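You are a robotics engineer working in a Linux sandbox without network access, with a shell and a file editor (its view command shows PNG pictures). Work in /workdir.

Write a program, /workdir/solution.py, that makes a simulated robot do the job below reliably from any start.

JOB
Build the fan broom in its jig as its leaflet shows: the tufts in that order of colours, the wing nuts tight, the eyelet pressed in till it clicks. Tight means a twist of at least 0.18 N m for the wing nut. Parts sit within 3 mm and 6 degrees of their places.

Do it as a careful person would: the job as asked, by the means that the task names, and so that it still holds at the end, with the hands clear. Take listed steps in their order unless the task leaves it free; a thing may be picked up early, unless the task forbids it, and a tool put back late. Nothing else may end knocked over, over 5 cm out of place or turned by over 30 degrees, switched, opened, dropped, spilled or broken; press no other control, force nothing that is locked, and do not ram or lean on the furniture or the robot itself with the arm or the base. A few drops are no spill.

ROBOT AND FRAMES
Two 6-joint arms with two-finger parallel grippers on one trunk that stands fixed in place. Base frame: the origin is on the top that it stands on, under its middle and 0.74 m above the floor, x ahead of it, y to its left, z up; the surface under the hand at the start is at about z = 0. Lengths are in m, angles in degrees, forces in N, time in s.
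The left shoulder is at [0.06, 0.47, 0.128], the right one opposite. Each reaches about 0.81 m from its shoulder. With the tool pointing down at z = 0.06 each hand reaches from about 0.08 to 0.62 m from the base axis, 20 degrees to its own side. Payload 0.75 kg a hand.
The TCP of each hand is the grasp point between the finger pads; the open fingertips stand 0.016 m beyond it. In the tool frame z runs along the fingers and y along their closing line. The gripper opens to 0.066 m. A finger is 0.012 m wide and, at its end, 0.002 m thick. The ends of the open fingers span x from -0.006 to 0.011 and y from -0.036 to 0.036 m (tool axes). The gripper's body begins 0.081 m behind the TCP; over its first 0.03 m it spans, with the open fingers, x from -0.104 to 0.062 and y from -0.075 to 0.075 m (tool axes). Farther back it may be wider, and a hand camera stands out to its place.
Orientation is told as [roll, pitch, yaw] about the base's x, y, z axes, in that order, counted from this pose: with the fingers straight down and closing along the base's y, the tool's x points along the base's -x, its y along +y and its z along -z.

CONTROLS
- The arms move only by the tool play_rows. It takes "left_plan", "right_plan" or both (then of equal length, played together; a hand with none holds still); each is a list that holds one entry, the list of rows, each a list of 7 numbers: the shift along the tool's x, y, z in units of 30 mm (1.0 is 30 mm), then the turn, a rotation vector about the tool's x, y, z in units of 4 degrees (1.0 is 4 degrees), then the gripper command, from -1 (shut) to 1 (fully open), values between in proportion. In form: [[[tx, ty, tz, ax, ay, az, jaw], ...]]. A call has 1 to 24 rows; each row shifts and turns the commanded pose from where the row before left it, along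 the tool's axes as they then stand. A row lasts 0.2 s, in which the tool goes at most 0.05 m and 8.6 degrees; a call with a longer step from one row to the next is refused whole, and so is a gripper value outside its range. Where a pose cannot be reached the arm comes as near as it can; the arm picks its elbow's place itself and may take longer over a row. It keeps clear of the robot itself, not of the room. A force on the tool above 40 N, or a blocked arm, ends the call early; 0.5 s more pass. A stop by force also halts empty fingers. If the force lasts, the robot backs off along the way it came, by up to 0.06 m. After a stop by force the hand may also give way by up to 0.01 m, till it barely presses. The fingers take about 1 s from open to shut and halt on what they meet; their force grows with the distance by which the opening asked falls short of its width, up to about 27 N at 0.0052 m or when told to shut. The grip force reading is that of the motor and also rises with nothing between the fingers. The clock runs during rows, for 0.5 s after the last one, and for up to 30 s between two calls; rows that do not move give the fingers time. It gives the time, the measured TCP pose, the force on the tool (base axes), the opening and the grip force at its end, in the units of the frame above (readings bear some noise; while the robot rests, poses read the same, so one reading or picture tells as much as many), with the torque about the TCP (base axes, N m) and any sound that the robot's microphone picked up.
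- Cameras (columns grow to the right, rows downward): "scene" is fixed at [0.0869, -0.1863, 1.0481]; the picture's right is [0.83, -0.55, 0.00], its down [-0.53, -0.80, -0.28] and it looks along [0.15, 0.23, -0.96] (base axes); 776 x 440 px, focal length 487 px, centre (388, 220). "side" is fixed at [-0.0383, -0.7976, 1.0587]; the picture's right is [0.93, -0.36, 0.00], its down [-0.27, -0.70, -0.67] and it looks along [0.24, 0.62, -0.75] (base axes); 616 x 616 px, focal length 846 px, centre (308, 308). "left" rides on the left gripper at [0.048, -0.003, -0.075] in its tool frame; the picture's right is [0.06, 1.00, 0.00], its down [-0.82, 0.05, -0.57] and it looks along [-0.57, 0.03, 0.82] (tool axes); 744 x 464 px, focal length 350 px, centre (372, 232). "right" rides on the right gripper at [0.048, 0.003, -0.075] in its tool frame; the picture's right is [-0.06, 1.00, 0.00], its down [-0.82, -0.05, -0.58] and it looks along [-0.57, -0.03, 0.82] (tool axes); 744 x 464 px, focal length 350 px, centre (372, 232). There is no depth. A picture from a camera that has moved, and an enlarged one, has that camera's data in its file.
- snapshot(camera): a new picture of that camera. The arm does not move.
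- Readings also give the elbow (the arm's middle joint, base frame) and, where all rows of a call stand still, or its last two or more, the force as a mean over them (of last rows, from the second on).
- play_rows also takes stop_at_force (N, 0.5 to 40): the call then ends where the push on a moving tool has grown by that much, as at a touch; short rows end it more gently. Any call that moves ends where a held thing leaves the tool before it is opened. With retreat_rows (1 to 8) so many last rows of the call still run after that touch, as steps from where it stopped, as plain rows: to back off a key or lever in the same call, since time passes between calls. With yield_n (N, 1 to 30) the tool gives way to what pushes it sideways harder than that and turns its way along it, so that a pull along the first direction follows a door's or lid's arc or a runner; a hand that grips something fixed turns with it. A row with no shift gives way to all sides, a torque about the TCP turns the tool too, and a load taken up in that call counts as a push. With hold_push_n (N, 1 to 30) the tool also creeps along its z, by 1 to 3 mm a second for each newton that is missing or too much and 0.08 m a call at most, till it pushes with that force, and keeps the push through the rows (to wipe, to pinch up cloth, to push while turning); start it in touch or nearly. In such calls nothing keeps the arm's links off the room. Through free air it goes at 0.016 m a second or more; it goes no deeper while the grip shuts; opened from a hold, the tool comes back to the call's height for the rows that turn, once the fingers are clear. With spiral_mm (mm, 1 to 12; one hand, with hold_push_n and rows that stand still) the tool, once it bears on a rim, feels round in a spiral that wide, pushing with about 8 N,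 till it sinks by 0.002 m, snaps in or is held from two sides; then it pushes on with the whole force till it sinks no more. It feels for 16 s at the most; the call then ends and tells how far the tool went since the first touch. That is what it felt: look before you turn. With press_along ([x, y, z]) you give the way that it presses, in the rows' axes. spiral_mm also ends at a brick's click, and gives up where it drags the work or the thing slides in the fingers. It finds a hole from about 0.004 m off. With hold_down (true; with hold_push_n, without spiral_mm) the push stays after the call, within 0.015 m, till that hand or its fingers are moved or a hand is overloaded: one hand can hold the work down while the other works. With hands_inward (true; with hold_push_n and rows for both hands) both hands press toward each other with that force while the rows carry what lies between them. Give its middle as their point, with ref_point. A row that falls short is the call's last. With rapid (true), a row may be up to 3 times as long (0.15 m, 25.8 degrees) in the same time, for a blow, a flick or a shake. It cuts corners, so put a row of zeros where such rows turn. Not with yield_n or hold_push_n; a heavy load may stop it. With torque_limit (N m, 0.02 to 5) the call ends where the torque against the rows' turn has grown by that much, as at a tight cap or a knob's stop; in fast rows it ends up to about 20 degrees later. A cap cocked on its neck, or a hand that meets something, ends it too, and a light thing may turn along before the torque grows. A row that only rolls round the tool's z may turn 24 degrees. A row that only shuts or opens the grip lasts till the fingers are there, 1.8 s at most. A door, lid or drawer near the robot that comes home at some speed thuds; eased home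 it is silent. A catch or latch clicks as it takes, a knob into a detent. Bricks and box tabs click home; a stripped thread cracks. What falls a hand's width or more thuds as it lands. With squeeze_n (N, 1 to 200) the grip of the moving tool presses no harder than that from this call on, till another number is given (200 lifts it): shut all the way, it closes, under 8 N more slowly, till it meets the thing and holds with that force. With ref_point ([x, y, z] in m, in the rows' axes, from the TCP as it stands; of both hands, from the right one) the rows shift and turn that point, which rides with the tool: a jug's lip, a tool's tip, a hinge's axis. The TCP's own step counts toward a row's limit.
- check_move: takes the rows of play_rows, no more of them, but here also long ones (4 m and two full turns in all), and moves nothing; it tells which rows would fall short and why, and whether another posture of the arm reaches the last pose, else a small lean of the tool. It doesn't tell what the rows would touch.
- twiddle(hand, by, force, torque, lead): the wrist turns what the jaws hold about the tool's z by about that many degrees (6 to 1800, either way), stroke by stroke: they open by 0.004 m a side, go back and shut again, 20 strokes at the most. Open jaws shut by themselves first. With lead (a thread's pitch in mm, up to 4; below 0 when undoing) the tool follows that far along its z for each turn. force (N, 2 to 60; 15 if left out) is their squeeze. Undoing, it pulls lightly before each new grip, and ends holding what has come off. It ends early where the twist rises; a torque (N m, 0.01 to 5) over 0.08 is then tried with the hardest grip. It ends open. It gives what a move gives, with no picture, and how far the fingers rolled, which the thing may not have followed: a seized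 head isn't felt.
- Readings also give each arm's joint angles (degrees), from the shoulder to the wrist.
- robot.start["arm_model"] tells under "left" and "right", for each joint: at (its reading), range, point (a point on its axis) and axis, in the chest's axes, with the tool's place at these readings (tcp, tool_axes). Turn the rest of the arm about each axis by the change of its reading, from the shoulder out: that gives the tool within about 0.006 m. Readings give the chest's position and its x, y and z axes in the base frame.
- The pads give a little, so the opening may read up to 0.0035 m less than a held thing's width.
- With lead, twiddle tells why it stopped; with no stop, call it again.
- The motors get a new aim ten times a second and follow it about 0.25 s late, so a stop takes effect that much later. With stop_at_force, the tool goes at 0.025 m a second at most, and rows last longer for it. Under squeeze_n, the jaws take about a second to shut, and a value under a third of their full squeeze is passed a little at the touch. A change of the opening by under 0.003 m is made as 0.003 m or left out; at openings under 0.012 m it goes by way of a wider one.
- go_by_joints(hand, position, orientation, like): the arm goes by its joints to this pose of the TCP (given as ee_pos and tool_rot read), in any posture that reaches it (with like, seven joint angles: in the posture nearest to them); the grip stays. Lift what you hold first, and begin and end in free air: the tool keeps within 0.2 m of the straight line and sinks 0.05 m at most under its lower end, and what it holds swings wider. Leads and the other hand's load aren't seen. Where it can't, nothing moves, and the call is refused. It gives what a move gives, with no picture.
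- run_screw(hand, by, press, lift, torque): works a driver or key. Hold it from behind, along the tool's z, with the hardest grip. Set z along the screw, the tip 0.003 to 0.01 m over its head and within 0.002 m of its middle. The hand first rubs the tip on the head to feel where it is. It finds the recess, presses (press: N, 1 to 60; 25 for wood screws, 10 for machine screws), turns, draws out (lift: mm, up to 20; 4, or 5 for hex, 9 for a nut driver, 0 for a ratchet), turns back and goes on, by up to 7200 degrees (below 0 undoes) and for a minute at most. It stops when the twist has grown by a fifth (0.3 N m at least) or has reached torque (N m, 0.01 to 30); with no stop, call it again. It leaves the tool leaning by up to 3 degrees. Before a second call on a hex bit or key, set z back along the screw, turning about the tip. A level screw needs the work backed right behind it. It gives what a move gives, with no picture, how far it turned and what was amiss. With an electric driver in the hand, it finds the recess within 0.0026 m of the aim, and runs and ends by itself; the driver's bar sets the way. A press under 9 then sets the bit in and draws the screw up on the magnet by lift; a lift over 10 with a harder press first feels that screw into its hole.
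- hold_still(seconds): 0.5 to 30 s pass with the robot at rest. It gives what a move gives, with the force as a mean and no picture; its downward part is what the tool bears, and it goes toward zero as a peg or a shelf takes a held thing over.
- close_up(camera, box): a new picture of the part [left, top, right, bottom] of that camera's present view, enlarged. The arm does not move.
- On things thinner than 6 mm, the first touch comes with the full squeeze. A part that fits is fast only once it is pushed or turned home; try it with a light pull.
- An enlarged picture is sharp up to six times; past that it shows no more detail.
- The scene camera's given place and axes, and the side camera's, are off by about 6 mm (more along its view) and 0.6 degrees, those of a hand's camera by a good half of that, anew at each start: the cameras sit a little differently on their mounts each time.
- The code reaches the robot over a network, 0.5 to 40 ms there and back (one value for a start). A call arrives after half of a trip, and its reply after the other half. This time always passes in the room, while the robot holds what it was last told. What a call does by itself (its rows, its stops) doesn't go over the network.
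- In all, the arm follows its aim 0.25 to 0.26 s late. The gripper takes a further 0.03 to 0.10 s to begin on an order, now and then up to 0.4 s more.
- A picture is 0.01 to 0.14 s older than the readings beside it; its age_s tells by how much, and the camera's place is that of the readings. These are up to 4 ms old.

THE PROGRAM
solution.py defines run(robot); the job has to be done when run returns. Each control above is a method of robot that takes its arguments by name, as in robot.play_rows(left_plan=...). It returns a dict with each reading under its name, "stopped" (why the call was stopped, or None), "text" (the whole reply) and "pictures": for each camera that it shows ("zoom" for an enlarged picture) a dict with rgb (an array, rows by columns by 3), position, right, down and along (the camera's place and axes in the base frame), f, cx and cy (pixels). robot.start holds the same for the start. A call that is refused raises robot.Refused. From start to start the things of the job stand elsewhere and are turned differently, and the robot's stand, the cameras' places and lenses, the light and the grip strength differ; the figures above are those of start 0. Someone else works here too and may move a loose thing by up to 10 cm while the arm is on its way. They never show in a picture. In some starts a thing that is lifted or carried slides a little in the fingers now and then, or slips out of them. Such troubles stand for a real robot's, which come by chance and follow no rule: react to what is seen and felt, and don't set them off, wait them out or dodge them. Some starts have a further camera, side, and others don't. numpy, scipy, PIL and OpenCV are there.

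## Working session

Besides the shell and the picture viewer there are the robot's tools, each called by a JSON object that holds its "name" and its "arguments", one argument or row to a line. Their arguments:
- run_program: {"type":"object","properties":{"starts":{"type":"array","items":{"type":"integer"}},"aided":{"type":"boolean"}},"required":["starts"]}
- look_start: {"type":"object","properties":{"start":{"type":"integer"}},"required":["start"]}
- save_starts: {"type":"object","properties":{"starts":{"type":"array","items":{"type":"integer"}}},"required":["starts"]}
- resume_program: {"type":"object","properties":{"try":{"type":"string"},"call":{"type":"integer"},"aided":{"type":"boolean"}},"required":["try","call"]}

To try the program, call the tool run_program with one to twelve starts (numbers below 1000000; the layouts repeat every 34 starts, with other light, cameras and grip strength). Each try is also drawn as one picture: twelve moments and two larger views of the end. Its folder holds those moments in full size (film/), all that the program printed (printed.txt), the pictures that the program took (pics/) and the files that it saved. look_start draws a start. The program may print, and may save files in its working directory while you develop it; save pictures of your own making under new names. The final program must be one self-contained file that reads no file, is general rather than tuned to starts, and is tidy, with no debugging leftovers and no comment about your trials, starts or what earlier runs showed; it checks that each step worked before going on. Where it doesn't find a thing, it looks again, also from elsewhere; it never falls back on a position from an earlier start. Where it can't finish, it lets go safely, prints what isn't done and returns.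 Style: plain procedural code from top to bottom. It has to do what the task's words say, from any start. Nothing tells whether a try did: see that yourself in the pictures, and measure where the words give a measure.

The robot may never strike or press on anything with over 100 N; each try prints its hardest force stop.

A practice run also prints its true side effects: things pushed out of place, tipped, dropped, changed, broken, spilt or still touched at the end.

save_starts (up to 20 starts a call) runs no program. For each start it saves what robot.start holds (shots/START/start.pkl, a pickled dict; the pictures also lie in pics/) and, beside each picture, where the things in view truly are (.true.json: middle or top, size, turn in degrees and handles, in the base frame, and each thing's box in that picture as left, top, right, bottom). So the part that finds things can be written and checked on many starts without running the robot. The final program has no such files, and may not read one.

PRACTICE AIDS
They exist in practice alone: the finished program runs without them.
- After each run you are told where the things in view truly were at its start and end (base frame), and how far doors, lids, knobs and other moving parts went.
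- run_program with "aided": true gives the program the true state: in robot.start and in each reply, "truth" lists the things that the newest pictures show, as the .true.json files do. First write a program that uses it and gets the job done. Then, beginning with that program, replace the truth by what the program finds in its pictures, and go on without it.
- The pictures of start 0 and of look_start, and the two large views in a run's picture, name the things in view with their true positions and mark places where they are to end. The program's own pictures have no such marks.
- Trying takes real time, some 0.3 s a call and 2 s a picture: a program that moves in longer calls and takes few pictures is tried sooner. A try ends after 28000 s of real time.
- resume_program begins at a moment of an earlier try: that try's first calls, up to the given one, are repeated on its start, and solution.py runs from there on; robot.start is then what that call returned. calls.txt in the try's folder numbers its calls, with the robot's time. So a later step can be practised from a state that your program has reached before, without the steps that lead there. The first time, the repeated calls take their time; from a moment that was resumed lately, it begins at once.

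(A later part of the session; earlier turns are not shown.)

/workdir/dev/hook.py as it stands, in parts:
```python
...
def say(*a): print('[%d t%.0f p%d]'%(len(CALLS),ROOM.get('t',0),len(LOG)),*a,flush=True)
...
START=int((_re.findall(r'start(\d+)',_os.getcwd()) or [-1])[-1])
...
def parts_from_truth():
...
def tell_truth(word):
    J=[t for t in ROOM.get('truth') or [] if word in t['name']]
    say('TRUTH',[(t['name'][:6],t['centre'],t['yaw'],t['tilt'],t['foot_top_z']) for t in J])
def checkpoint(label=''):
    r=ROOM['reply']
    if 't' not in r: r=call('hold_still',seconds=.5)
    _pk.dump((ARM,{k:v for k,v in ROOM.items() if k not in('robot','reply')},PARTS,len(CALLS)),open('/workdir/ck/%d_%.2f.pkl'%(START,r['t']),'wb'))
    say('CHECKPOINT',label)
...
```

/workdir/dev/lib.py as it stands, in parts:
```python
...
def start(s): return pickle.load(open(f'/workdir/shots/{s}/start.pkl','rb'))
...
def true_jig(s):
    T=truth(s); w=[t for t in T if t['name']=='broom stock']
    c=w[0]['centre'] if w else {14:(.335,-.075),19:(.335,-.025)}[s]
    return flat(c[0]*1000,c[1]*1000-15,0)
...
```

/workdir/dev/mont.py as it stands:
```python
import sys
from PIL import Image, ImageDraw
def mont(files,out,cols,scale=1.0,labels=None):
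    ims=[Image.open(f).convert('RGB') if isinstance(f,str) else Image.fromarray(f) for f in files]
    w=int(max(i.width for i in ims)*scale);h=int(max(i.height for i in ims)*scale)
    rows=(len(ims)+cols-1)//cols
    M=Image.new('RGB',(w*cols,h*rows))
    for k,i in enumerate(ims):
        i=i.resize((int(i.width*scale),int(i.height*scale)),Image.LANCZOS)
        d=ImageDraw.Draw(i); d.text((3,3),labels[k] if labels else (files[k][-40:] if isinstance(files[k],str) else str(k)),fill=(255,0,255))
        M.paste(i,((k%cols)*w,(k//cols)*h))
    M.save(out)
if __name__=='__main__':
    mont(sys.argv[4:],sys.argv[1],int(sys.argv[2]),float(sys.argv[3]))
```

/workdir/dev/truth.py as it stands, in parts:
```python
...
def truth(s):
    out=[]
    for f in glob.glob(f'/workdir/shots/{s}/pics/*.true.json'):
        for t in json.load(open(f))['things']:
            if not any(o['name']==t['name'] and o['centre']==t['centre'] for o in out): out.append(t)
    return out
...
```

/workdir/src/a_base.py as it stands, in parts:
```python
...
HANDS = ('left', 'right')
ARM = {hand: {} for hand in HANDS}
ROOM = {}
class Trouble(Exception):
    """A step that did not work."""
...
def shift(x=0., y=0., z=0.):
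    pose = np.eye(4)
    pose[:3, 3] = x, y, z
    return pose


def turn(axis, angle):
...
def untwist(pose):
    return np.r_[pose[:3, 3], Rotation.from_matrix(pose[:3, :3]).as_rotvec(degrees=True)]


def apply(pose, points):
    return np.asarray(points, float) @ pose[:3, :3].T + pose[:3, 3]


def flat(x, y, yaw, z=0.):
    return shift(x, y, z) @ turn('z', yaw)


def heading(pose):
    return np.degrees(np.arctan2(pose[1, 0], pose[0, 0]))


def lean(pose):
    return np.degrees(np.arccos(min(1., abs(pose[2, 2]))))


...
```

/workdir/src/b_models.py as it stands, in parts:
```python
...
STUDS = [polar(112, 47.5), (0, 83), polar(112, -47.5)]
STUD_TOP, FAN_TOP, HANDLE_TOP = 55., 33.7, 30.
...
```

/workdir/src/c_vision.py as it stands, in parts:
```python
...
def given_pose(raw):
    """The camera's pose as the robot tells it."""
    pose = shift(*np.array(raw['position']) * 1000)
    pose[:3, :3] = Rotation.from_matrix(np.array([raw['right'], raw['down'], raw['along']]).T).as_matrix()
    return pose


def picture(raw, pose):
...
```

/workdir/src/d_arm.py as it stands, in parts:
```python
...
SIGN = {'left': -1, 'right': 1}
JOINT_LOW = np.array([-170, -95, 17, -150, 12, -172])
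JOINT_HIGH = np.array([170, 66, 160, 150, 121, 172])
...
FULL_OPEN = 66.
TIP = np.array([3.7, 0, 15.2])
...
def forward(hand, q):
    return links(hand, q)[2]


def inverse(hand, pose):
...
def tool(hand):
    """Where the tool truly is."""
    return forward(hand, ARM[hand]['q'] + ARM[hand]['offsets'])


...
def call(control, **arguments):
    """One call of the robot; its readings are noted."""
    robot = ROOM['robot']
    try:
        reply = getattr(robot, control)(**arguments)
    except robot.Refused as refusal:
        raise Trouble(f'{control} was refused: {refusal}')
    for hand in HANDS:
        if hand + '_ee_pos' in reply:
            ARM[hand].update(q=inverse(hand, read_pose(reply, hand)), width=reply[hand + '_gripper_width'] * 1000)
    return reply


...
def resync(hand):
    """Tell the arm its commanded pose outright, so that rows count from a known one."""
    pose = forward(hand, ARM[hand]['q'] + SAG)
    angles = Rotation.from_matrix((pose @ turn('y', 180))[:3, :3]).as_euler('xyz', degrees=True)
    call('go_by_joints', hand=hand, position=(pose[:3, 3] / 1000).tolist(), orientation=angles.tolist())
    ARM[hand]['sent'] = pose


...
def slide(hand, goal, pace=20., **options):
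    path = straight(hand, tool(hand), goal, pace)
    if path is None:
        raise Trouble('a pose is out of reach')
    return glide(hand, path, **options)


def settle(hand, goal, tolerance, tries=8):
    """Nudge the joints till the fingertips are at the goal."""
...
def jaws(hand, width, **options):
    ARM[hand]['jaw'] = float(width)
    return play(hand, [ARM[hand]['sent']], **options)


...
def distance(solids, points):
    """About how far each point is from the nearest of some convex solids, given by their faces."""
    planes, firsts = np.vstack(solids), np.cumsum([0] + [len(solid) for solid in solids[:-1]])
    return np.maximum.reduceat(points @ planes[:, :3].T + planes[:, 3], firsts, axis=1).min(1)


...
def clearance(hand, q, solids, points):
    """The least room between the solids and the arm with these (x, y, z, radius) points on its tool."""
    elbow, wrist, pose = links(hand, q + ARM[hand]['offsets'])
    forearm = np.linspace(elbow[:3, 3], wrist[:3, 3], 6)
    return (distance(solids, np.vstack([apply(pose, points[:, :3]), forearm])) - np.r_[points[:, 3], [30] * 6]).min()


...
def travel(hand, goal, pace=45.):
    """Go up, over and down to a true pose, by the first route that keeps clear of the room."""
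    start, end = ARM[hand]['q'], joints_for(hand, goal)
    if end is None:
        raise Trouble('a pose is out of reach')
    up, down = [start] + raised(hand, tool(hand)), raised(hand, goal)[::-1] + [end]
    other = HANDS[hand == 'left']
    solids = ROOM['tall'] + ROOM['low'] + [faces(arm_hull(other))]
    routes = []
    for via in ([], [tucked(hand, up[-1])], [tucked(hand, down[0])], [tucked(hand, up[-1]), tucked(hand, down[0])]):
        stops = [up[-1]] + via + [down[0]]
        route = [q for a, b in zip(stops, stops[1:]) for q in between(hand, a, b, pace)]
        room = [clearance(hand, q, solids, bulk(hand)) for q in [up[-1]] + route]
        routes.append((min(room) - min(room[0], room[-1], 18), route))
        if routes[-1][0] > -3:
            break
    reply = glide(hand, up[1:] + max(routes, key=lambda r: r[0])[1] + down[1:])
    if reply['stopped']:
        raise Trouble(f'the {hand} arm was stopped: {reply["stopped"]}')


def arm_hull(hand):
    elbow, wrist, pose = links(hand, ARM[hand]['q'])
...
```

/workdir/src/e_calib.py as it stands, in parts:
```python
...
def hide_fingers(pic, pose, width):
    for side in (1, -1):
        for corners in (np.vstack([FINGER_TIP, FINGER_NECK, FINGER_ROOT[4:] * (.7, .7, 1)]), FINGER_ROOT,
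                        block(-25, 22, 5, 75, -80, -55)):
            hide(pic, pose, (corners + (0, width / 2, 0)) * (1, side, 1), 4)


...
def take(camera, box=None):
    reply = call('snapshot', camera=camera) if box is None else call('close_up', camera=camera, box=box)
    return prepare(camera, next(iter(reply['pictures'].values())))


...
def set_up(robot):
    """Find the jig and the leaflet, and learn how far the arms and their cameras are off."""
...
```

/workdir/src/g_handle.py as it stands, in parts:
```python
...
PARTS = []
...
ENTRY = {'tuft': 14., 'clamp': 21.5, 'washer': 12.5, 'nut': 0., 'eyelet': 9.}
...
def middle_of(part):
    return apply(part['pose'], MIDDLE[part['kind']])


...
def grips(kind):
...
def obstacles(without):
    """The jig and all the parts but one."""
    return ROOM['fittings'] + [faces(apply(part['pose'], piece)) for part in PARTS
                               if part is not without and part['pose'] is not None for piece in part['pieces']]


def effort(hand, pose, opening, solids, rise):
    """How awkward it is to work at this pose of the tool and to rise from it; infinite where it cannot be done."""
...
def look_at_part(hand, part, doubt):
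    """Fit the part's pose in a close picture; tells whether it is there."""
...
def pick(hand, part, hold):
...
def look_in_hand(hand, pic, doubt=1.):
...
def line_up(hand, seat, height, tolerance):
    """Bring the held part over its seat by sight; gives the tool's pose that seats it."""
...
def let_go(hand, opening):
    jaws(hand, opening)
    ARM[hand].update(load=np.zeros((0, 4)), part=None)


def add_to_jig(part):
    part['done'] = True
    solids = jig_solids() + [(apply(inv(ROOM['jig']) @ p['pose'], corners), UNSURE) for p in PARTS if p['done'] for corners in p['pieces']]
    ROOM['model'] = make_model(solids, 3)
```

```bash
cd /workdir; cat src/e_calib.py src/f_search.py
```

```text
# ---------------------------------------------------------------- cameras and calibration

JIG_MIDDLE = shift(0, 83, 33)
SHEET = shift(z=5) @ turn('y', 30)
SHEET_CORNERS = np.array([(0, -210, 0), (0, 210, 0), (0, 210, 297), (0, -210, 297)], float)


def hide(pic, pose, corners, margin=0):
    """Leave out the part of the picture that this convex body covers."""
    pixels, depth = project(pic, corners, pose)
    if depth.min() > 3:
        hull = cv2.convexHull(np.clip(pixels, -3e4, 3e4).astype(np.int32))
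        cv2.fillConvexPoly(pic['free'], hull, 0)
        cv2.polylines(pic['free'], [hull], True, 0, 2 * margin + 1)


def hide_fingers(pic, pose, width):
    for side in (1, -1):
        for corners in (np.vstack([FINGER_TIP, FINGER_NECK, FINGER_ROOT[4:] * (.7, .7, 1)]), FINGER_ROOT,
                        block(-25, 22, 5, 75, -80, -55)):
            hide(pic, pose, (corners + (0, width / 2, 0)) * (1, side, 1), 4)


def prepare(camera, raw):
    """A picture with the best known pose of its camera."""
    if camera not in HANDS:
        return picture(raw, ROOM.get(camera, np.eye(4)) @ given_pose(raw))
    arm = ARM[camera]
    q = inverse(camera, given_pose(raw) @ inv(arm['given mount']))
    pose = forward(camera, q + arm['offsets'])
    pic = picture(raw, pose @ arm['mount'])
    pic.update(hand=camera, q=q, tool=pose)
    hide_fingers(pic, pose, arm['width'])
    return pic


def prepare_lens(raw):
    return dict(f=raw['f'], centre=np.array([raw['cx'], raw['cy']]), free=np.ones(np.shape(raw['rgb'])[:2], np.uint8))


def lens_at(hand, pose):
    """The hand's camera with the tool at this pose, without a picture."""
    return dict(ARM[hand]['lens'], pose=pose @ ARM[hand]['mount'])


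def take(camera, box=None):
    reply = call('snapshot', camera=camera) if box is None else call('close_up', camera=camera, box=box)
    return prepare(camera, next(iter(reply['pictures'].values())))


def take_close(hand, points, margin):
    """An enlarged picture of these points and the margin around them."""
    lens = lens_at(hand, tool(hand))
    pixels, depth = project(lens, points)
    size = np.array(lens['free'].shape[::-1], float)
    share = np.clip(((np.ptp(pixels, axis=0) + 2 * margin * lens['f'] / max(depth.min(), 20)) / size).max(), .25, 1)
    corner = np.clip((pixels.min(0) + pixels.max(0) - size * share) / 2, 0, size * (1 - share))
    return take(hand, np.r_[corner, corner + size * share].round().astype(int).tolist() if share < .9 else None)


def line_edges(model, pic, pose):
    """Like outline, for a model that is only a list of lines, with the same step of colour across each."""
    pixels = project(pic, model['points'], pose)[0]
    along = project(pic, model['points'] + .1 * model['tangents'], pose)[0] - pixels
    keep = in_view(pic, pixels)
    normals = along[:, ::-1] * (1, -1) / (norm(along, axis=1)[:, None] + 1e-9)
    return model['points'][keep], normals[keep], np.tile(model['step'], (keep.sum(), 1))


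def line_model(lines, count, step):
    shares = np.linspace(.1, .9, count)[:, None]
    return dict(points=np.vstack([a + (b - a) * shares for a, b in lines]), step=step,
                tangents=np.vstack([np.tile((b - a) / norm(b - a), (count, 1)) for a, b in lines]))


def find_mount(hand):
    """Where the camera sits, from the outline of the open fingers."""
    lines = []
    for side in (1, -1):
        tip, neck = ((corners + (0, ARM[hand]['width'] / 2, 0)) * (1, side, 1) for corners in (FINGER_TIP, FINGER_NECK))
        lines += [line[::side] for line in ((neck[2], tip[2]), (tip[1], tip[0]), (tip[0], neck[0]))]
    pic = take(hand)
    pic['free'][:] = 1
    pose, share = fit_model(line_model(lines, 16, (0, 0, -.6)), [pic], pic['tool'], (4, 4, 5, .4, .4, .4),
                            (40, 25, 12, 6, 3), edges=line_edges)[:2]
    if share > .75:
        ARM[hand]['mount'] = inv(pose) @ pic['pose']
    return share > .75


def calibrate():
    """Fit the joints' offsets and the jig's place to all views of the jig."""
    def misfit(x):
        ROOM['jig'], ARM['left']['offsets'], ARM['right']['offsets'] = flat(*x[:3]), x[3:9], x[9:]
        rows = [(x - ROOM['first fit']) / (15, 15, 2, *[2, .7, .7, 2, 2, 2] * 2)]
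        for hand, q, seen, spread in ROOM['views']:
            camera = forward(hand, q + ARM[hand]['offsets']) @ ARM[hand]['mount']
            rows.append(untwist(inv(ROOM['jig'] @ JIG_MIDDLE) @ camera @ seen @ JIG_MIDDLE) / spread)
        return np.concatenate(rows)

    ROOM['fit'] = least_squares(misfit, ROOM['fit'], loss='soft_l1', f_scale=2., max_nfev=12).x
    misfit(ROOM['fit'])
    lay_out_room()


def bearing(hand, point):
    return np.degrees(np.arctan2(point[1] - shoulder(hand)[1], point[0] - shoulder(hand)[0]))


def is_free(hand, pose, room=15):
    q = joints_for(hand, pose)
    return q is not None and clearance(hand, q, ROOM['tall'] + ROOM['low'], bulk(hand)) > room


def view_pose(hand, point, range_, yaws, pitches, row=150):
    """The first free pose of the tool from which its camera has the point in that row and at that range."""
    ray = np.array([0, (row - 232) / 350, 1])
    ahead = apply(ARM[hand]['mount'], ray / norm(ray) * range_)
    poses = (shift(*point) @ pointing(yaw, pitch) @ shift(*-ahead) for pitch in pitches for yaw in yaws)
    return next((pose for pose in poses if is_free(hand, pose)), None)


def find_jig(pic):
    """The jig's pose in a picture of the whole table, or None."""
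    guess, score = spot_jig(pic, (0, 800, -500, 500), range(-180, 180, 6))
    pic['free'] &= cv2.erode((pic['rgb'].max(2) > 60).astype(np.uint8), np.ones((3, 3)))
    reaches = (25, 18, 12, 7, 4, 3) if 'hand' in pic else (8, 5, 3, 2)
    doubt = (15, 15, 15, 4, 4, 5) if 'hand' in pic else (15, 15, 10, 1, 1, 5)
    pose, share, count, _ = fit_model(ROOM['model'], [pic], guess, doubt, reaches)
    return pose if score > .15 and share > .5 and count > 100 else None


def find_leaflet(pics):
    """Where the leaflet stands beside the jig: its white sheet is brighter than all around it."""
    rim = line_model(list(zip(SHEET_CORNERS, np.roll(SHEET_CORNERS, -1, 0))), 20, (0, 0, .25))
    inward = np.cross((1, 0, 0), rim['tangents']) * 5
    poses = np.array([flat(x, y, yaw) for x in range(150, 240, 4) for y in range(-80, 280, 6) for yaw in range(-8, 9, 2)])
    score = np.zeros(len(poses))
    for pic in pics:
        light, sides = np.log(cv2.blur(pic['rgb'].min(2), (3, 3)) + 12), []
        for points in (rim['points'] + inward, rim['points'] - inward):
            moved = np.einsum('nij,kj->nki', poses, np.c_[apply(SHEET, points), np.ones(len(points))])[..., :3]
            pixels, depth = project(pic, moved, ROOM['jig'])
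            sides.append(np.where(in_view(pic, pixels) & (depth > 20), sample(light, np.clip(pixels, -9, 9999)), np.nan))
        score += np.nansum(np.clip(sides[0] - sides[1], -.1, .25) * (sides[0] > np.median(light) - .3), 1)
    return poses[score.argmax()] if score.max() > 4 else None


def look_at_jig(hand, range_, turned, pitches):
    middle = apply(ROOM['jig'], [0, 70, 30])
    pose = view_pose(hand, middle, range_, bearing(hand, middle) + turned * np.array([1, .8, 1.3, .5, 1.6]), pitches)
    if pose is None:
        return None
    travel(hand, pose)
    pic = take(hand)
    if any(view[0] == hand for view in ROOM['views']):
        seen, share, _, spread = fit_model(ROOM['model'], [pic], ROOM['jig'], (15, 15, 15, 4, 4, 4), (25, 14, 7, 4, 3))
    else:
        seen, share, spread = find_jig(dict(pic, free=pic['free'].copy())), 1., np.zeros(6)
    if seen is not None and share > .6:
        ROOM['views'].append((hand, pic['q'], inv(pic['pose']) @ seen, np.hypot(3 * spread, [.5] * 3 + [.12] * 3)))
        calibrate()
    return pic


def set_up(robot):
    """Find the jig and the leaflet, and learn how far the arms and their cameras are off."""
    ROOM.update(robot=robot, views=[], model=make_model(jig_solids(), 3), jig=flat(360, -90, 0), leaflet=shift(150, 95))
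    lay_out_room()
    for hand in HANDS:
        pose = read_pose(robot.start, hand)
        mount = inv(pose) @ given_pose(robot.start['pictures'][hand])
        ARM[hand].update({'q': inverse(hand, pose), 'sent': pose, 'offsets': np.zeros(6), 'mount': mount,
                          'given mount': mount, 'jaw': FULL_OPEN, 'width': FULL_OPEN, 'load': np.zeros((0, 4)),
                          'lens': prepare_lens(robot.start['pictures'][hand])})
    for hand in HANDS:
        resync(hand)
        park(hand)
        for angle in (0, 40, -40, 80):
            if angle:
                slide(hand, tool(hand) @ turn('z', angle))
            if find_mount(hand):
                break
        else:
            raise Trouble(f'the {hand} fingers were not recognised')
    ROOM['fixed'] = [camera for camera in robot.start['pictures'] if camera not in HANDS]
    pics = {camera: take(camera) for camera in ROOM['fixed']}
    seen = {camera: find_jig(pic) for camera, pic in pics.items()}
    seen = {camera: pose for camera, pose in seen.items() if pose is not None}
    for pose in list(seen.values())[:1]:
        ROOM['jig'] = flat(*pose[:2, 3], heading(pose))
    ROOM['fit'] = ROOM['first fit'] = np.r_[ROOM['jig'][:2, 3], heading(ROOM['jig']), np.zeros(12)]
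    pics = [dict(pics[camera], pose=ROOM['jig'] @ inv(pose) @ pics[camera]['pose']) for camera, pose in seen.items()]
    leaflet = find_leaflet(pics)
    ROOM['leaflet'] = ROOM['leaflet'] if leaflet is None else leaflet
    lay_out_room()
    for hand in HANDS:
        for view in ((300, 0, (5, -5, -15)), (200, 80, (0, 15, 30)), (200, -80, (0, 15, 30)), (190, 0, (15, 0, -10))):
            look_at_jig(hand, *view)
        if sum(view[0] == hand for view in ROOM['views']) < 2:
            raise Trouble(f'the {hand} camera did not find the jig')
        park(hand)
    for camera, pose in seen.items():
        ROOM[camera] = ROOM['jig'] @ inv(pose)


# ---------------------------------------------------------------- looking for the parts

def table_cells():
    """Points of the table top where a part can lie."""
    x, y = np.meshgrid(np.arange(-50, 760, 20.), np.arange(-570, 620, 20.))
    cells = np.c_[x.ravel(), y.ravel(), np.full(x.size, 7.)]
    reached = np.min([norm(cells[:, :2] - shoulder(hand)[:2], axis=1) for hand in HANDS], 0) < 700
    return cells[reached & (distance(ROOM['tall'] + ROOM['low'][1:], cells) > 5)]


def covered(hand, pose, cells):
    """Which cells the camera has well in view from this pose of the tool."""
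    pic = dict(pose=pose @ ARM[hand]['mount'], f=350., centre=np.array([372., 232.]), free=ARM[hand]['window'])
    pixels, depth = project(pic, cells)
    camera = pic['pose'][:3, 3]
    good = in_view(pic, pixels) & (depth > 20) & (norm(cells[:, :2] - camera[:2], axis=1) < .85 * camera[2])
    for share in (.1, .25, .5):
        good[good] = distance(ROOM['tall'], cells[good] + (camera - cells[good]) * share) > 0
    return good


def sweep(cells, height):
    """Pictures from above, one by one, till these cells have all been in view."""
    views = []
    for hand in HANDS:
        blank = dict(pose=ARM[hand]['mount'], f=350., centre=np.array([372., 232.]), free=np.ones((464, 744), np.uint8))
        hide_fingers(blank, np.eye(4), FULL_OPEN)
        ARM[hand]['window'] = cv2.erode(blank['free'], np.ones((29, 29)), borderValue=0)
        for angle, radius, turned, pitch in itertools.product(range(-20, 125, 18), (240, 340, 440, 520), (0, 90, -90), (0, 22)):
            angle *= SIGN[hand]
            pose = flat(*shoulder(hand)[:2], angle, height) @ shift(radius) @ pointing(turned, pitch)
            if not len(ARM[hand]['load']) and is_free(hand, pose, 25):
                views.append((hand, pose, covered(hand, pose, cells)))
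    left, chosen = np.ones(len(cells), bool), []
    while views:
        hand, pose, seen = max(views, key=lambda view: (view[2] & left).sum())
        if (seen & left).sum() < 4:
            break
        left &= ~seen
        chosen.append((hand, pose))
    for hand in HANDS:
        poses = [pose for who, pose in chosen if who == hand]
        while poses:
            poses.sort(key=lambda pose: -norm(joints_for(hand, pose) - ARM[hand]['q']))
            take_turn(hand)
            travel(hand, poses.pop())
            yield take(hand)
```

```bash
cd /workdir; cat src/g_handle.py exp/m1.py dev/hook.py dev/lib.py dev/build.py
```

```text
# ---------------------------------------------------------------- picking up and putting down

PARTS = []
SHAPES = {'clamp': clamp_solids, 'washer': washer_solids, 'nut': nut_solids, 'eyelet': eyelet_solids}
MIDDLE = {'tuft': (0, 40, 0), 'clamp': (0, 101, 4.5), 'washer': (0, 0, 1.25), 'nut': (0, 0, 10), 'eyelet': (0, 0, 14)}
ENTRY = {'tuft': 14., 'clamp': 21.5, 'washer': 12.5, 'nut': 0., 'eyelet': 9.}


def make_part(kind, colour=None):
    solids = tuft_solids(colour) if kind == 'tuft' else SHAPES[kind]()
    model = make_model(solids, {'tuft': 2, 'clamp': 3}.get(kind, 1))
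    pieces = arc(73, 129, 54, 0, 9, 4) if kind == 'clamp' else [model['corners']]
    return dict(kind=kind, colour=colour, solids=solids, model=model, pieces=pieces, pose=None, done=False)


def middle_of(part):
    return apply(part['pose'], MIDDLE[part['kind']])


def grip(point, depth, width, spare, yaw, pitch, roll=0):
    """A way to hold a part: the tool's pose on it, with the fingertips so deep beyond the point they press on."""
    return dict(pose=shift(*point) @ pointing(yaw, pitch, roll) @ shift(-TIP[0], 0, depth - TIP[2]),
                width=width, opening=min(FULL_OPEN, width + 2 * spare))


def grips(kind):
    around = range(0, 360, 15)
    if kind == 'tuft':
        return [grip((0, 48, 0), 3.5, 14, 5.5, yaw, pitch, roll)
                for yaw in (90, -90) for pitch in range(-30, 31, 10) for roll in (-14, -7, 0, 7, 14)]
    if kind == 'clamp':
        return [grip((0, 101, 4.5), 2.5, 56, 5, yaw, pitch) for yaw in (0, 180) for pitch in range(-18, 19, 6)]
    if kind == 'washer':
        return [grip((0, 0, 1.25), 3, 22, 6, yaw, pitch) for yaw in around for pitch in range(-24, 25, 8)]
    if kind == 'nut':
        return [grip((0, 0, 16), 3, 36, 7, yaw, pitch) for yaw in (90, -90) for pitch in range(-135, 136, 5)]
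    return [grip((0, 0, 15), 3, 23, 6, yaw, pitch) for yaw in around for pitch in range(-24, 25, 8)]


def obstacles(without):
    """The jig and all the parts but one."""
    return ROOM['fittings'] + [faces(apply(part['pose'], piece)) for part in PARTS
                               if part is not without and part['pose'] is not None for piece in part['pieces']]


def effort(hand, pose, opening, solids, rise):
    """How awkward it is to work at this pose of the tool and to rise from it; infinite where it cannot be done."""
    q, above = joints_for(hand, pose), joints_for(hand, shift(z=rise) @ pose)
    if q is None or above is None:
        return np.inf
    fingers, body = apply(pose, finger_points(opening)[:, :3]), apply(pose, BODY[:, :3])
    far = min(clearance(hand, q, ROOM['tall'], np.vstack([BODY, finger_points(opening)])), (body[:, 2] - BODY[:, 3]).min())
    if fingers[:, 2].min() < .1 or far < 6:
        return np.inf
    near = min(distance(solids, fingers).min(), (distance(solids, body) - BODY[:, 3]).min() - 5)
    if near < .3:
        return np.inf
    stretch = max(0, 40 - min(q[2], above[2])) / 12
    return (lean(pose) / 20) ** 2 + stretch ** 2 + 3 / (near + .5) + 20 / far + (max(abs(q[5]), abs(above[5])) / 170) ** 6


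def look_at_part(hand, part, doubt):
    """Fit the part's pose in a close picture; tells whether it is there."""
    pic = take_close(hand, apply(part['pose'], part['model']['points']), 2 * doubt + 3)
    scale = pic['f'] / project(pic, middle_of(part))[1]
    reaches = [int(max(3, doubt * scale * share)) for share in (2, 1.2, .6, .3)] + [3]
    pose, share, count, _ = fit_model(part['model'], [pic], part['pose'], (doubt, doubt, 1, 2, 2, 1.5 * doubt), reaches,
                                      shift(*middle_of(part)))
    say('look', part['kind'], '%.2f' % share, count, untwist(inv(shift(*middle_of(part))) @ pose @ inv(part['pose']) @ shift(*middle_of(part))))
    if share > .45 and count > 20:
        part['pose'] = pose
    return share > .45 and count > 20


def pick(hand, part, hold):
    arm = ARM[hand]
    take_turn(hand)
    arm['jaw'] = FULL_OPEN
    travel(hand, part['pose'] @ hold['pose'] @ shift(z=-45))
    if not look_at_part(hand, part, 5):
        raise Trouble('not seen')
    arm['jaw'] = min(FULL_OPEN, hold['opening'] + 14)
    slide(hand, part['pose'] @ hold['pose'] @ shift(z=-18))
    settle(hand, part['pose'] @ hold['pose'] @ shift(z=-18), 1.5)
    if not look_at_part(hand, part, 2):
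        raise Trouble('not seen')
    arm['jaw'] = hold['opening']
    goal = part['pose'] @ hold['pose']
    slide(hand, goal @ shift(z=-3), 5)
    say('down', apply(tool(hand), TIP) - apply(goal @ shift(z=-3), TIP))
    settle(hand, goal, .8)
    say('settled', apply(tool(hand), TIP) - apply(goal, TIP))
    reply = jaws(hand, 0)
    say('shut', arm['width'], reply[hand + '_finger_force'], apply(tool(hand), TIP) - apply(goal, TIP))
    held = inv(tool(hand)) @ part['pose']
    arm.update(held=shift(y=-apply(held @ hold['pose'], TIP)[1]) @ held, part=part)
    corners = apply(held, np.vstack(part['pieces'])[::2])
    arm['load'] = np.c_[corners, np.zeros(len(corners))]
    slide(hand, shift(z=20) @ tool(hand), 7)


def look_in_hand(hand, pic, doubt=1.):
    arm, part = ARM[hand], ARM[hand]['part']
    frame = pic['tool'] @ shift(TIP[0], 0, TIP[2] - 3)
    scale = pic['f'] / 100
    pose, share, count, spread = fit_model(part['model'], [pic], pic['tool'] @ arm['held'], np.array((2, .5, 1, 1.5, 4, 1.5)) * doubt,
                                           [int(max(3, r * scale * doubt)) for r in (4, 2, 1)] + [3], frame)
    say('in hand %.2f' % share, count, untwist(inv(frame) @ pose @ inv(pic['tool'] @ arm['held']) @ frame), 'sp', spread)
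    if share > .4:
        arm['held'] = inv(pic['tool']) @ pose
    pic['note']['held'] = (part['kind'], part['colour'], pose)
    return share > .4


def look_at_seat(hand, pic, point):
    """The jig's pose as this picture has it."""
    part = ARM[hand].get('part')
    for piece in part['pieces'] if part else ():
        hide(pic, pic['tool'] @ ARM[hand]['held'], piece, 5)
    frame = shift(*apply(ROOM['jig'], point))
    pose, share, count, spread = fit_model(ROOM['model'], [pic], ROOM['jig'], (3, 3, 2, .5, .5, .5), (14, 8, 4, 3), frame)
    say('jig %.2f' % share, count, untwist(inv(frame) @ pose @ inv(ROOM['jig']) @ frame), 'sp', spread)
    pic['note']['jig'] = pose
    return pose if share > .4 else ROOM['jig']


def line_up(hand, seat, height, tolerance):
    """Bring the held part over its seat by sight; gives the tool's pose that seats it."""
    arm, kind = ARM[hand], ARM[hand]['part']['kind']
    for _ in range(5):
        pic = take(hand)
        look_in_hand(hand, pic)
        place = look_at_seat(hand, pic, apply(seat, MIDDLE[kind])) @ seat
        if kind not in ('tuft', 'clamp'):
            now = tool(hand) @ arm['held']
            place = place @ turn('z', heading(inv(place) @ now))
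        goal = place @ inv(arm['held'])
        middle = shift(*MIDDLE[kind]) if kind in ('tuft', 'clamp') else np.eye(4)
        miss = untwist(inv(shift(z=height) @ place @ middle) @ tool(hand) @ arm['held'] @ middle)
        say('miss', miss)
        if norm(miss[:2]) + 1.4 * abs(miss[5]) < tolerance and abs(miss[2]) < 2:
            break
        slide(hand, shift(z=height) @ goal, 6)
        settle(hand, shift(z=height) @ goal, tolerance * .7)
    return goal


def let_go(hand, opening):
    jaws(hand, opening)
    ARM[hand].update(load=np.zeros((0, 4)), part=None)


def add_to_jig(part):
    part['done'] = True
    solids = jig_solids() + [(apply(inv(ROOM['jig']) @ p['pose'], corners), UNSURE) for p in PARTS if p['done'] for corners in p['pieces']]
    ROOM['model'] = make_model(solids, 3)


def choose(part,seats,holds=None,rise=25):
    solids=obstacles(part); best=(np.inf,)
    for hand in HANDS:
        for hold in holds or grips(part['kind']):
            a=effort(hand,part['pose']@hold['pose'],hold['opening'],solids,20)
            if a<best[0]:
                for seat in seats:
                    b=effort(hand,seat@hold['pose'],hold['width']+6,solids,rise)
                    if a+b<best[0]: best=(a+b,hand,hold,seat)
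    say('choose',part['kind'],best[:2],lean(part['pose']@best[2]['pose']) if len(best)>1 else None)
    return best
def put(part,seat,gap,tol,free=False):
    J=ROOM['jig']; e=ENTRY[part['kind']]
    seats=[J@seat@turn('z',a) for a in (range(0,360,30) if free else [0])]
    best=choose(part,[shift(z=gap)@s for s in seats],rise=e+8)
    if len(best)<2: return
    _,hand,hold,s=best
    pick(hand,part,hold); look_in_hand(hand,take(hand))
    travel(hand,shift(z=e+8-gap)@s@inv(ARM[hand]['held']))
    goal=line_up(hand,seat,e+2.5,tol)
    for h in np.arange(e-3,gap-.1,-4).tolist()+[gap]:
        slide(hand,shift(z=h)@goal,2.5); say('desc',h,apply(tool(hand),TIP)-apply(shift(z=h)@goal,TIP),ROOM['reply'][hand+'_contact_force'])
    settle(hand,shift(z=gap)@goal,1.,3); say('at',apply(tool(hand),TIP)-apply(shift(z=gap)@goal,TIP))
    look_in_hand(hand,take(hand))
    let_go(hand,hold['width']+8)
    slide(hand,tool(hand)@shift(z=-45),10); jaws(hand,FULL_OPEN)
    part['pose']=goal@ARM[hand]['held']; look_at_part(hand,part,2); add_to_jig(part); tell_truth({'clamp':'bar'}.get(part['kind'],part['kind']))
    return hand
def run(robot):
    ROOM['tag']='setup'
    set_up(robot); say(START,ROOM['fit']); parts_from_truth(); ROOM['tag']='work'
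    if START==8:
        for slot,c in ((0,BLUE),(1,YELLOW),(-1,YELLOW)):
            p=[p for p in PARTS if p['colour']==c and not p['done']][0]
            put(p,turn('z',-12*slot)@shift(0,96,27),.5,1.)
    if START==11:
        put([p for p in PARTS if p['kind']=='clamp'][0],shift(z=FAN_TOP),1,.8)
        for stud in STUDS[1:]:
            put([p for p in PARTS if p['kind']=='washer' and not p['done']][0],shift(*stud,FAN_TOP+9),4,.6,True)

# ================= DEV HOOKS =================
import pickle as _pk, time as _time
LOG=[]; CALLS=[]; _T0=_time.time()
np.set_printoptions(precision=2,suppress=True,linewidth=200)
_call=call
def call(control,**a):
    t=_time.time(); reply=_call(control,**a)
    ROOM['t']=reply.get('t',ROOM.get('t',0)); ROOM['reply']=reply
    if 'truth' in reply: ROOM['truth']=reply['truth']
    CALLS.append((control,_time.time()-t,{h:(ARM[h]['q'].copy(),inverse(h,ARM[h]['sent'])) for h in HANDS},[k[:-5] for k in a if k.endswith('_plan')],reply.get('stopped'),{h:reply.get(h+'_contact_force',[0]*3)+reply.get(h+'_ft_torque',[0]*3) for h in HANDS},ROOM.get('tag')))
    if reply.get('stopped'): say('STOP',reply['stopped'])
    return reply
def say(*a): print('[%d t%.0f p%d]'%(len(CALLS),ROOM.get('t',0),len(LOG)),*a,flush=True)
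_prepare=prepare
def prepare(camera,raw):
    pic=_prepare(camera,raw); r=dict(raw); r['rgb']=cv2.imencode('.png',np.asarray(raw['rgb']))[1]
    import sys; f=sys._getframe(1); tag=[]
    while f and len(tag)<5: tag.append(f.f_code.co_name); f=f.f_back
    LOG.append(dict(camera=camera,raw=r,pose=pic['pose'],tag=ROOM.get('tag'),stack=tag,call=len(CALLS),truth=ROOM.get('truth'),
        arm={k:v for k,v in ARM[camera].items()} if camera in HANDS else None,jig=ROOM.get('jig'),note={}))
    pic['note']=LOG[-1]['note']
    return pic
def dump():
    _pk.dump(LOG,open('log.pkl','wb')); _pk.dump(CALLS,open('calls.pkl','wb'))
    _pk.dump((ARM,{k:v for k,v in ROOM.items() if k not in('robot','reply')}),open('state.pkl','wb'))
    say('real %.0f s, in calls %.0f s'%(_time.time()-_T0,sum(c[1] for c in CALLS)))

import os as _os, re as _re
START=int((_re.findall(r'start(\d+)',_os.getcwd()) or [-1])[-1])
COLS=dict(red=RED,yellow=YELLOW,green=GREEN,blue=BLUE)
def tpose(t):
    n=t['name'].split()[-1]; x,y,z=np.array(t['centre'])*1000; a=t['yaw']
    if n=='nut': return flat(x,y,a,6.75)@turn('x',90)@shift(z=-10) if t['tilt']>45 else flat(x,y,a,z-10)
    if n=='washer': return flat(x,y,0,12)
    if n=='eyelet': return flat(x,y,0,0)
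    if n=='bar': return flat(x,y,a+90)@shift(0,-86)
    return flat(x,y,a+90,7)@shift(0,-85)
def parts_from_truth():
    import json,glob
    T=[]
    for f in glob.glob(f'/workdir/shots/{START%34}/pics/*.true.json'):
        for t in json.load(open(f))['things']:
            if not any(o['name']==t['name'] and o['centre']==t['centre'] for o in T): T.append(t)
    for t in T:
        n=t['name'].split()[-1]
        if n not in('nut','washer','eyelet','bar','tuft') or t['centre'][1]<-.56: continue
        p=make_part({'bar':'clamp'}.get(n,n),COLS.get(t['name'].split()[0])); p['pose']=tpose(t); PARTS.append(p)
def tell_truth(word):
    J=[t for t in ROOM.get('truth') or [] if word in t['name']]
    say('TRUTH',[(t['name'][:6],t['centre'],t['yaw'],t['tilt'],t['foot_top_z']) for t in J])
def checkpoint(label=''):
    r=ROOM['reply']
    if 't' not in r: r=call('hold_still',seconds=.5)
    _pk.dump((ARM,{k:v for k,v in ROOM.items() if k not in('robot','reply')},PARTS,len(CALLS)),open('/workdir/ck/%d_%.2f.pkl'%(START,r['t']),'wb'))
    say('CHECKPOINT',label)
def restore(robot):
    if not robot.start.get('t',0)>0: return False
    a,r,p,n=_pk.load(open('/workdir/ck/%d_%.2f.pkl'%(START,robot.start['t']),'rb'))
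    ARM.update(a); ROOM.update(r,robot=robot,reply=robot.start); PARTS[:]=p; CALLS[:]=[('x',0,None,[],None)]*n; return True
import glob,sys,pickle,time,os
sys.path.insert(0,'/workdir/dev')
for _f in sorted(glob.glob('/workdir/src/[a-y]_*.py')): exec(compile(open(_f).read(),_f,'exec'))
from mont import mont
from truth import truth
np.set_printoptions(precision=2,suppress=True,linewidth=200)
def start(s): return pickle.load(open(f'/workdir/shots/{s}/start.pkl','rb'))
def u8(a): return np.clip(a,0,255).astype(np.uint8)
def overlay(pic,model,pose,s=2,im=None,col=(0,255,0),edges=None):
    if im is None: im=cv2.resize(u8(pic['rgb']),None,fx=s,fy=s,interpolation=cv2.INTER_CUBIC)
    P=(edges or outline)(model,pic,pose)[0]
    for u,v in project(pic,P,pose)[0]: cv2.circle(im,(int(u*s*16)-8,int(v*s*16)-8),16,col,-1,cv2.LINE_AA,4)
    return im
def true_jig(s):
    T=truth(s); w=[t for t in T if t['name']=='broom stock']
    c=w[0]['centre'] if w else {14:(.335,-.075),19:(.335,-.025)}[s]
    return flat(c[0]*1000,c[1]*1000-15,0)
def rundir(n): return glob.glob(f'/workdir/runs/{n:03d}_*')[0] if isinstance(n,int) else '/workdir/runs/%03d_start%d'%n
def loadlog(n):
    L=pickle.load(open(rundir(n)+'/log.pkl','rb'))
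    for l in L: l['raw']['rgb']=cv2.imdecode(l['raw']['rgb'],1)
    return L
def loadstate(n):
    a,r=pickle.load(open(rundir(n)+'/state.pkl','rb')); ARM.update(a); ROOM.update(r)
def repic(l):
    if l['arm']: ARM[l['camera']].update(l['arm'])
    pic=prepare(l['camera'],l['raw'])
    if not l['arm']: pic['pose']=l['pose']
    return pic
def say(*a): print(*a)
def scatter(series,w=300,h=240,title='',lim=None):
    im=np.full((h,w,3),255,np.uint8); X=np.concatenate([s[0] for s in series]); Y=np.concatenate([s[1] for s in series])
    x0,x1,y0,y1=lim or (X.min(),X.max()+1e-9,Y.min(),Y.max()+1e-9)
    f=lambda x,y:(int(8+(x-x0)/(x1-x0)*(w-16)),int(h-8-(y-y0)/(y1-y0)*(h-16)))
    cv2.line(im,f(x0,0),f(x1,0),(200,200,200)); cv2.line(im,f(0,y0),f(0,y1),(200,200,200))
    for (xs,ys),c in zip(series,[(220,0,0),(0,150,0),(0,0,220),(0,0,0),(200,120,0),(150,0,150)]*5):
        for x,y in zip(xs,ys): cv2.circle(im,f(x,y),2,c,-1)
    cv2.putText(im,title+' x%.2f..%.2f y%.2f..%.2f'%(x0,x1,y0,y1),(2,10),0,.35,(0,0,0)); cv2.rectangle(im,(0,0),(w-1,h-1),(0,0,0))
    return im
import sys,glob
# usage: build.py final | build.py dev | build.py EXPFILE
src=''.join(open(f).read() for f in sorted(glob.glob('/workdir/src/[a-z]_*.py')))
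a=sys.argv[1]
if a!='final':
    src+=open('/workdir/dev/hook.py').read()
    if a!='dev': src+=open(a).read()
    src+='''
_run=run
def run(robot):
    try: _run(robot)
    finally: dump()
'''
open('/workdir/solution.py','w').write(src.rstrip('\n')+'\n')
compile(src,'solution.py','exec'); print('built',src.count('\n'),'lines')
```

View /workdir/start0/pics/000_scene.png

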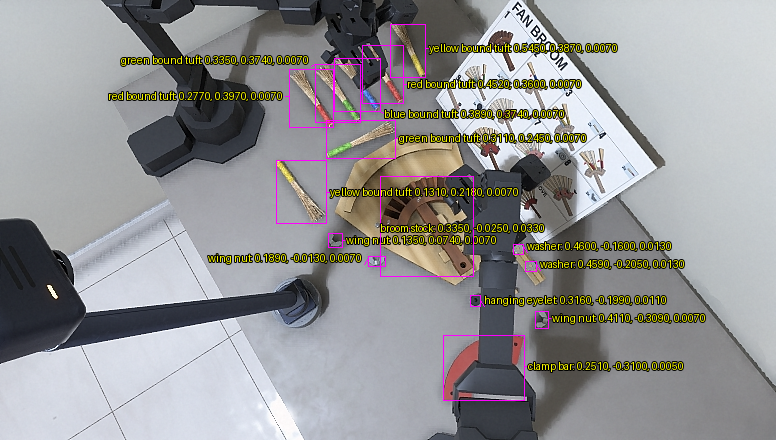

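```bash
cd /workdir; cat dev/truth.py; cat > /tmp/t.py <<'E'
exec(open('/workdir/dev/lib.py').read())
for s in range(34):
    T=truth(s); J=true_jig(s)
    f=lambda w:' '.join('(%d,%d,%d)'%(t['centre'][0]*1000,t['centre'][1]*1000,t['yaw']) for t in T if w in t['name'] and t['centre'][1]>-.56)
    print(s,'J',J[:2,3].astype(int),'nut',f('nut'),'eye',f('eyelet'),'bar',f('bar'))
E
python3 /tmp/t.py
```

```text
import json,glob,pickle
def truth(s):
    out=[]
    for f in glob.glob(f'/workdir/shots/{s}/pics/*.true.json'):
        for t in json.load(open(f))['things']:
            if not any(o['name']==t['name'] and o['centre']==t['centre'] for o in out): out.append(t)
    return out
if __name__=='__main__':
  for s in range(34):
    T=truth(s)
    print('---',s, 'side' in pickle.load(open(f'/workdir/shots/{s}/start.pkl','rb'))['pictures'])
    by={}
    for t in T: by.setdefault(t['name'],[]).append(t)
    line=''
    for n in sorted(by):
        line+=n.replace(' bound tuft','')[:8]+':'+' '.join('(%d,%d,%d%s)'%(t['centre'][0]*1000,t['centre'][1]*1000,t['yaw'],'' if t['tilt']==0 else ' t%d'%t['tilt']) for t in by[n])+'; '
    print(line)
0 J [335 -40] nut (135,74,103) (411,-309,-142) (189,-13,151) eye (316,-199,12) bar (251,-310,-88)
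1 J [335 -40] nut (170,-174,-84) (345,-171,-161) (34,-109,-168) eye (558,-198,-141) bar (331,-403,-138)
2 J [385 -90] nut (125,-240,68) (547,-71,90) (127,-144,-175) eye (435,-304,136) bar (273,-304,-78)
3 J [ 335 -140] nut (419,-380,-62) (165,-124,-119) (14,-256,100) eye (240,-314,-49) bar (341,-495,106)
4 J [385 -90] nut (95,52,-45) (135,-56,-169) (244,-199,-124) eye (139,-216,15) bar (262,-319,-92)
5 J [385 -90] nut (369,-273,65) (141,-198,88) (566,-297,50) eye (497,-331,0) bar (253,-266,-5)
6 J [385 -90] nut (275,-278,-54) (248,125,140) (150,-321,160) eye (354,-240,-128) bar (361,-425,-141)
7 J [385 -90] nut (481,-367,-13) (247,-337,-149) (217,-155,-168) eye (560,-291,-120) bar (350,-363,5)
8 J [ 335 -140] nut (61,-111,177) (189,-95,-177) (194,-227,-87) eye (139,-126,72) bar (288,-450,-50)
9 J [385 -90] nut (206,95,-146) (222,-222,133) (395,-262,71) eye (547,-343,-95) bar (294,-402,103)
10 J [385 -90] nut (245,-55,-178) (459,-393,-166) (573,-288,16) eye (230,-206,79) bar (248,-391,89)
11 J [ 335 -140] nut (209,89,138) (366,-279,173) (120,-267,-101) eye (401,-428,-120) bar (271,-377,177)
12 J [385 -90] nut (173,-63,-141) (300,-300,165) (198,5,-49) eye (229,-102,-135) bar (381,-451,55)
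13 J [ 335 -140] nut (276,152,-154) (284,-278,-99) (193,-165,71) eye (162,-349,109) bar (431,-413,83)
14 J [335 -90] nut (341,-227,136) (150,29,-130) (293,-466,92) eye (534,-295,-178) bar (67,-153,-63)
15 J [385 -90] nut (179,-12,64) (167,-309,-94) (517,-84,114) eye (473,-359,6) bar (161,-115,-100)
16 J [385 -90] nut (250,-242,133) (223,-113,-64) (326,-290,23) eye (196,-312,141) bar (397,-457,124)
17 J [ 385 -140] nut (108,32,5) (115,-236,36) (271,-312,-31) eye (434,-382,-109) bar (312,-466,-86)
18 J [335 -90] nut (142,-193,-163) (137,-18,-67) (304,-308,61) eye (484,-40,-66) bar (276,-407,-98)
19 J [335 -40] nut (175,50,89) (181,-96,-60) (223,-223,110) eye (303,-190,6) bar (123,-289,14)
20 J [ 335 -140] nut (92,59,-136) (267,-339,-39) (61,-68,-39) eye (115,-164,-121) bar (360,-477,-6)
21 J [ 385 -140] nut (468,-325,72) (544,-109,10) (229,-268,-35) eye (241,-117,97) bar (302,-417,128)
22 J [385 -90] nut (193,-206,-78) (109,-74,159) (455,-336,-169) eye (167,-18,-90) bar (296,-413,-94)
23 J [ 335 -140] nut (278,-325,-93) (149,-31,99) (175,-118,83) eye (333,-411,-166) bar (571,-415,-57)
24 J [385 -90] nut (191,-107,131) (222,-40,-19) (141,-167,72) eye (545,49,-64) bar (187,-311,-125)
25 J [385 -90] nut (193,-285,-154) (291,-222,-14) (257,-272,-16) eye (237,-40,-128) bar (365,-422,-178)
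26 J [385 -90] nut (176,4,-103) (86,-272,-43) (533,-33,86) eye (566,-228,135) bar (352,-369,92)
27 J [ 335 -140] nut (249,-313,80) (59,-231,132) (158,5,119) eye (133,-197,-169) bar (508,-384,-14)
28 J [ 335 -140] nut (162,-67,-104) (469,-133,60) (41,-167,-31) eye (358,-417,85) bar (250,-352,22)
29 J [385  10] nut (211,207,-143) (285,-148,-4) (76,-65,-86) eye (139,-52,153) bar (439,-373,5)
30 J [ 335 -140] nut (165,-41,-51) (179,-98,84) (91,-211,86) eye (150,-169,70) bar (417,-452,39)
31 J [385 -90] nut (526,-64,-11) (195,-26,-160) (308,-242,-147) eye (184,-122,46) bar (387,-406,149)
32 J [ 335 -140] nut (380,-272,85) (174,51,16) (154,-284,165) eye (185,-176,-64) bar (380,-499,-40)
33 J [385 -90] nut (185,-86,-156) (288,-328,23) (331,-443,22) eye (569,-348,-73) bar (466,-406,176)
```

```bash
cd /workdir; python3 - <<'E'
import re
def sub(f,a,b):
    s=open(f).read(); assert a in s,(f,a); open(f,'w').write(s.replace(a,b))
sub('src/e_calib.py',"""    q = inverse(camera, given_pose(raw) @ inv(arm['given mount']))
    pose = forward(camera, q + arm['offsets'])
    pic = picture(raw, pose @ arm['mount'])
    pic.update(hand=camera, q=q, tool=pose)
    hide_fingers(pic, pose, arm['width'])
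""","""    pic = picture(raw, tool(camera) @ arm['mount'])
    pic.update(hand=camera, q=arm['q'], tool=tool(camera))
    hide_fingers(pic, pic['tool'], arm['width'])
""")
sub('src/e_calib.py',"""'mount': mount,
                          'given mount': mount, 'jaw': FULL_OPEN, 'width': FULL_OPEN, 'load': np.zeros((0, 4)),
""","""'mount': mount,
                          'joints': robot.start[hand + '_joint angles'], 'jaw': FULL_OPEN, 'width': FULL_OPEN,
                          'load': np.zeros((0, 4)), 'part': None,
""")
sub('src/d_arm.py',"JOINT_LOW = np.array([-170, -95, 17,","JOINT_LOW = np.array([-170, -95, 30,")
sub('src/d_arm.py',"""width=reply[hand + '_gripper_width'] * 1000)
""","""width=reply[hand + '_gripper_width'] * 1000,
                             joints=reply[hand + '_joint angles'])
""")
sub('src/d_arm.py',"orientation=angles.tolist())","orientation=angles.tolist(),\n         like=list(ARM[hand]['joints']))")
sub('src/d_arm.py',"""    return (distance(solids, np.vstack([apply(pose, points[:, :3]), forearm])) - np.r_[points[:, 3], [30] * 6]).min()""",
"""    spine = np.vstack([forearm, apply(elbow @ turn('y', 0), [(-60, 0, 0)])])
    return (distance(solids, np.vstack([apply(pose, points[:, :3]), spine])) - np.r_[points[:, 3], [30] * 6, 45]).min()""")
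sub('src/d_arm.py',"elbow @ turn('y', 0)","elbow")
sub('src/d_arm.py',"""        raise Trouble(f'the {hand} arm was stopped: {reply["stopped"]}')
""","""        raise Trouble(f'the {hand} arm was stopped: {reply["stopped"]}')
    if min(q[2] for q in up + down) < 48:
        resync(hand)
""")
sub('src/g_handle.py',"stretch = max(0, 40 - min(q[2], above[2])) / 12","stretch = max(0, 60 - min(q[2], above[2])) / 14")
E
cat > exp/n1.py <<'E'

def choose(part,seats,holds=None,rise=25,hands=HANDS,free=True):
    solids=obstacles(part); best=(np.inf,)
    for hand in hands:
        for hold in holds or grips(part['kind']):
            a=effort(hand,part['pose']@hold['pose'],hold['opening'],solids,20)
            if a<best[0]:
                for seat in seats:
                    b=effort(hand,seat@hold['pose'],hold['width']+6,solids,rise)
                    if a+b<best[0]: best=(a+b,hand,hold,seat)
    say('choose',part['kind'],best[:2],(lean(part['pose']@best[2]['pose']),lean(best[3]@best[2]['pose'])) if len(best)>1 else None)
    return best
def put(part,seat,gap,tol,free=False):
    J=ROOM['jig']; e=ENTRY[part['kind']]
    seats=[J@seat@turn('z',a) for a in (range(0,360,30) if free else [0])]
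    best=choose(part,[shift(z=gap)@s for s in seats],rise=e+8)
    if len(best)<2: return
    _,hand,hold,s=best
    pick(hand,part,hold); look_in_hand(hand,take(hand))
    travel(hand,shift(z=e+8-gap)@s@inv(ARM[hand]['held']))
    goal=line_up(hand,seat,e+2.5,tol)
    for h in np.arange(e-3,gap-.1,-4).tolist()+[gap]:
        slide(hand,shift(z=h)@goal,2.5); say('desc',h,apply(tool(hand),TIP)-apply(shift(z=h)@goal,TIP),ROOM['reply'][hand+'_contact_force'])
    settle(hand,shift(z=gap)@goal,1.,3); say('at',apply(tool(hand),TIP)-apply(shift(z=gap)@goal,TIP))
    look_in_hand(hand,take(hand))
    let_go(hand,hold['width']+8)
    slide(hand,tool(hand)@shift(z=-45),10); jaws(hand,FULL_OPEN)
    part['pose']=goal@ARM[hand]['held']; look_at_part(hand,part,2); add_to_jig(part); tell_truth({'clamp':'bar'}.get(part['kind'],part['kind']))
    return hand
def upright(part):
    x,y=middle_of(part)[:2]
    _,hand,hold,seat=choose(part,[flat(x,y,a) for a in range(0,360,20)])
    pick(hand,part,hold); look_in_hand(hand,take(hand)); tell_truth('nut')
    travel(hand,shift(z=15)@seat@inv(ARM[hand]['held']))
    look_in_hand(hand,take(hand))
    goal=shift(z=.5)@seat@inv(ARM[hand]['held'])
    slide(hand,shift(z=4)@goal,4); slide(hand,goal,2); say('at',apply(tool(hand),TIP)-apply(goal,TIP)); settle(hand,goal,1.,3)
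    part['pose']=tool(hand)@ARM[hand]['held']; say(untwist(part['pose'])); tell_truth('nut')
    let_go(hand,50); slide(hand,tool(hand)@shift(z=-40),10); jaws(hand,FULL_OPEN)
    part['pose']=flat(*part['pose'][:2,3],heading(part['pose']))
    look_at_part(hand,part,2); tell_truth('nut')
def run(robot):
    ROOM['tag']='setup'
    set_up(robot); say(START,ROOM['fit']); parts_from_truth(); ROOM['tag']='work'; checkpoint('setup')
    put([p for p in PARTS if p['kind']=='clamp'][0],shift(z=FAN_TOP),1,.8)
    put([p for p in PARTS if p['kind']=='washer' and not p['done']][0],shift(*STUDS[1],FAN_TOP+9),4,.6,True)
    checkpoint('washer')
    nuts=sorted([p for p in PARTS if p['kind']=='nut'],key=lambda p:-p['pose'][0,3])
    upright(nuts[0]); checkpoint('upright')
    upright(nuts[1]); checkpoint('upright2')
E
python3 dev/build.py exp/n1.py
```

```text
built 1161 lines
```

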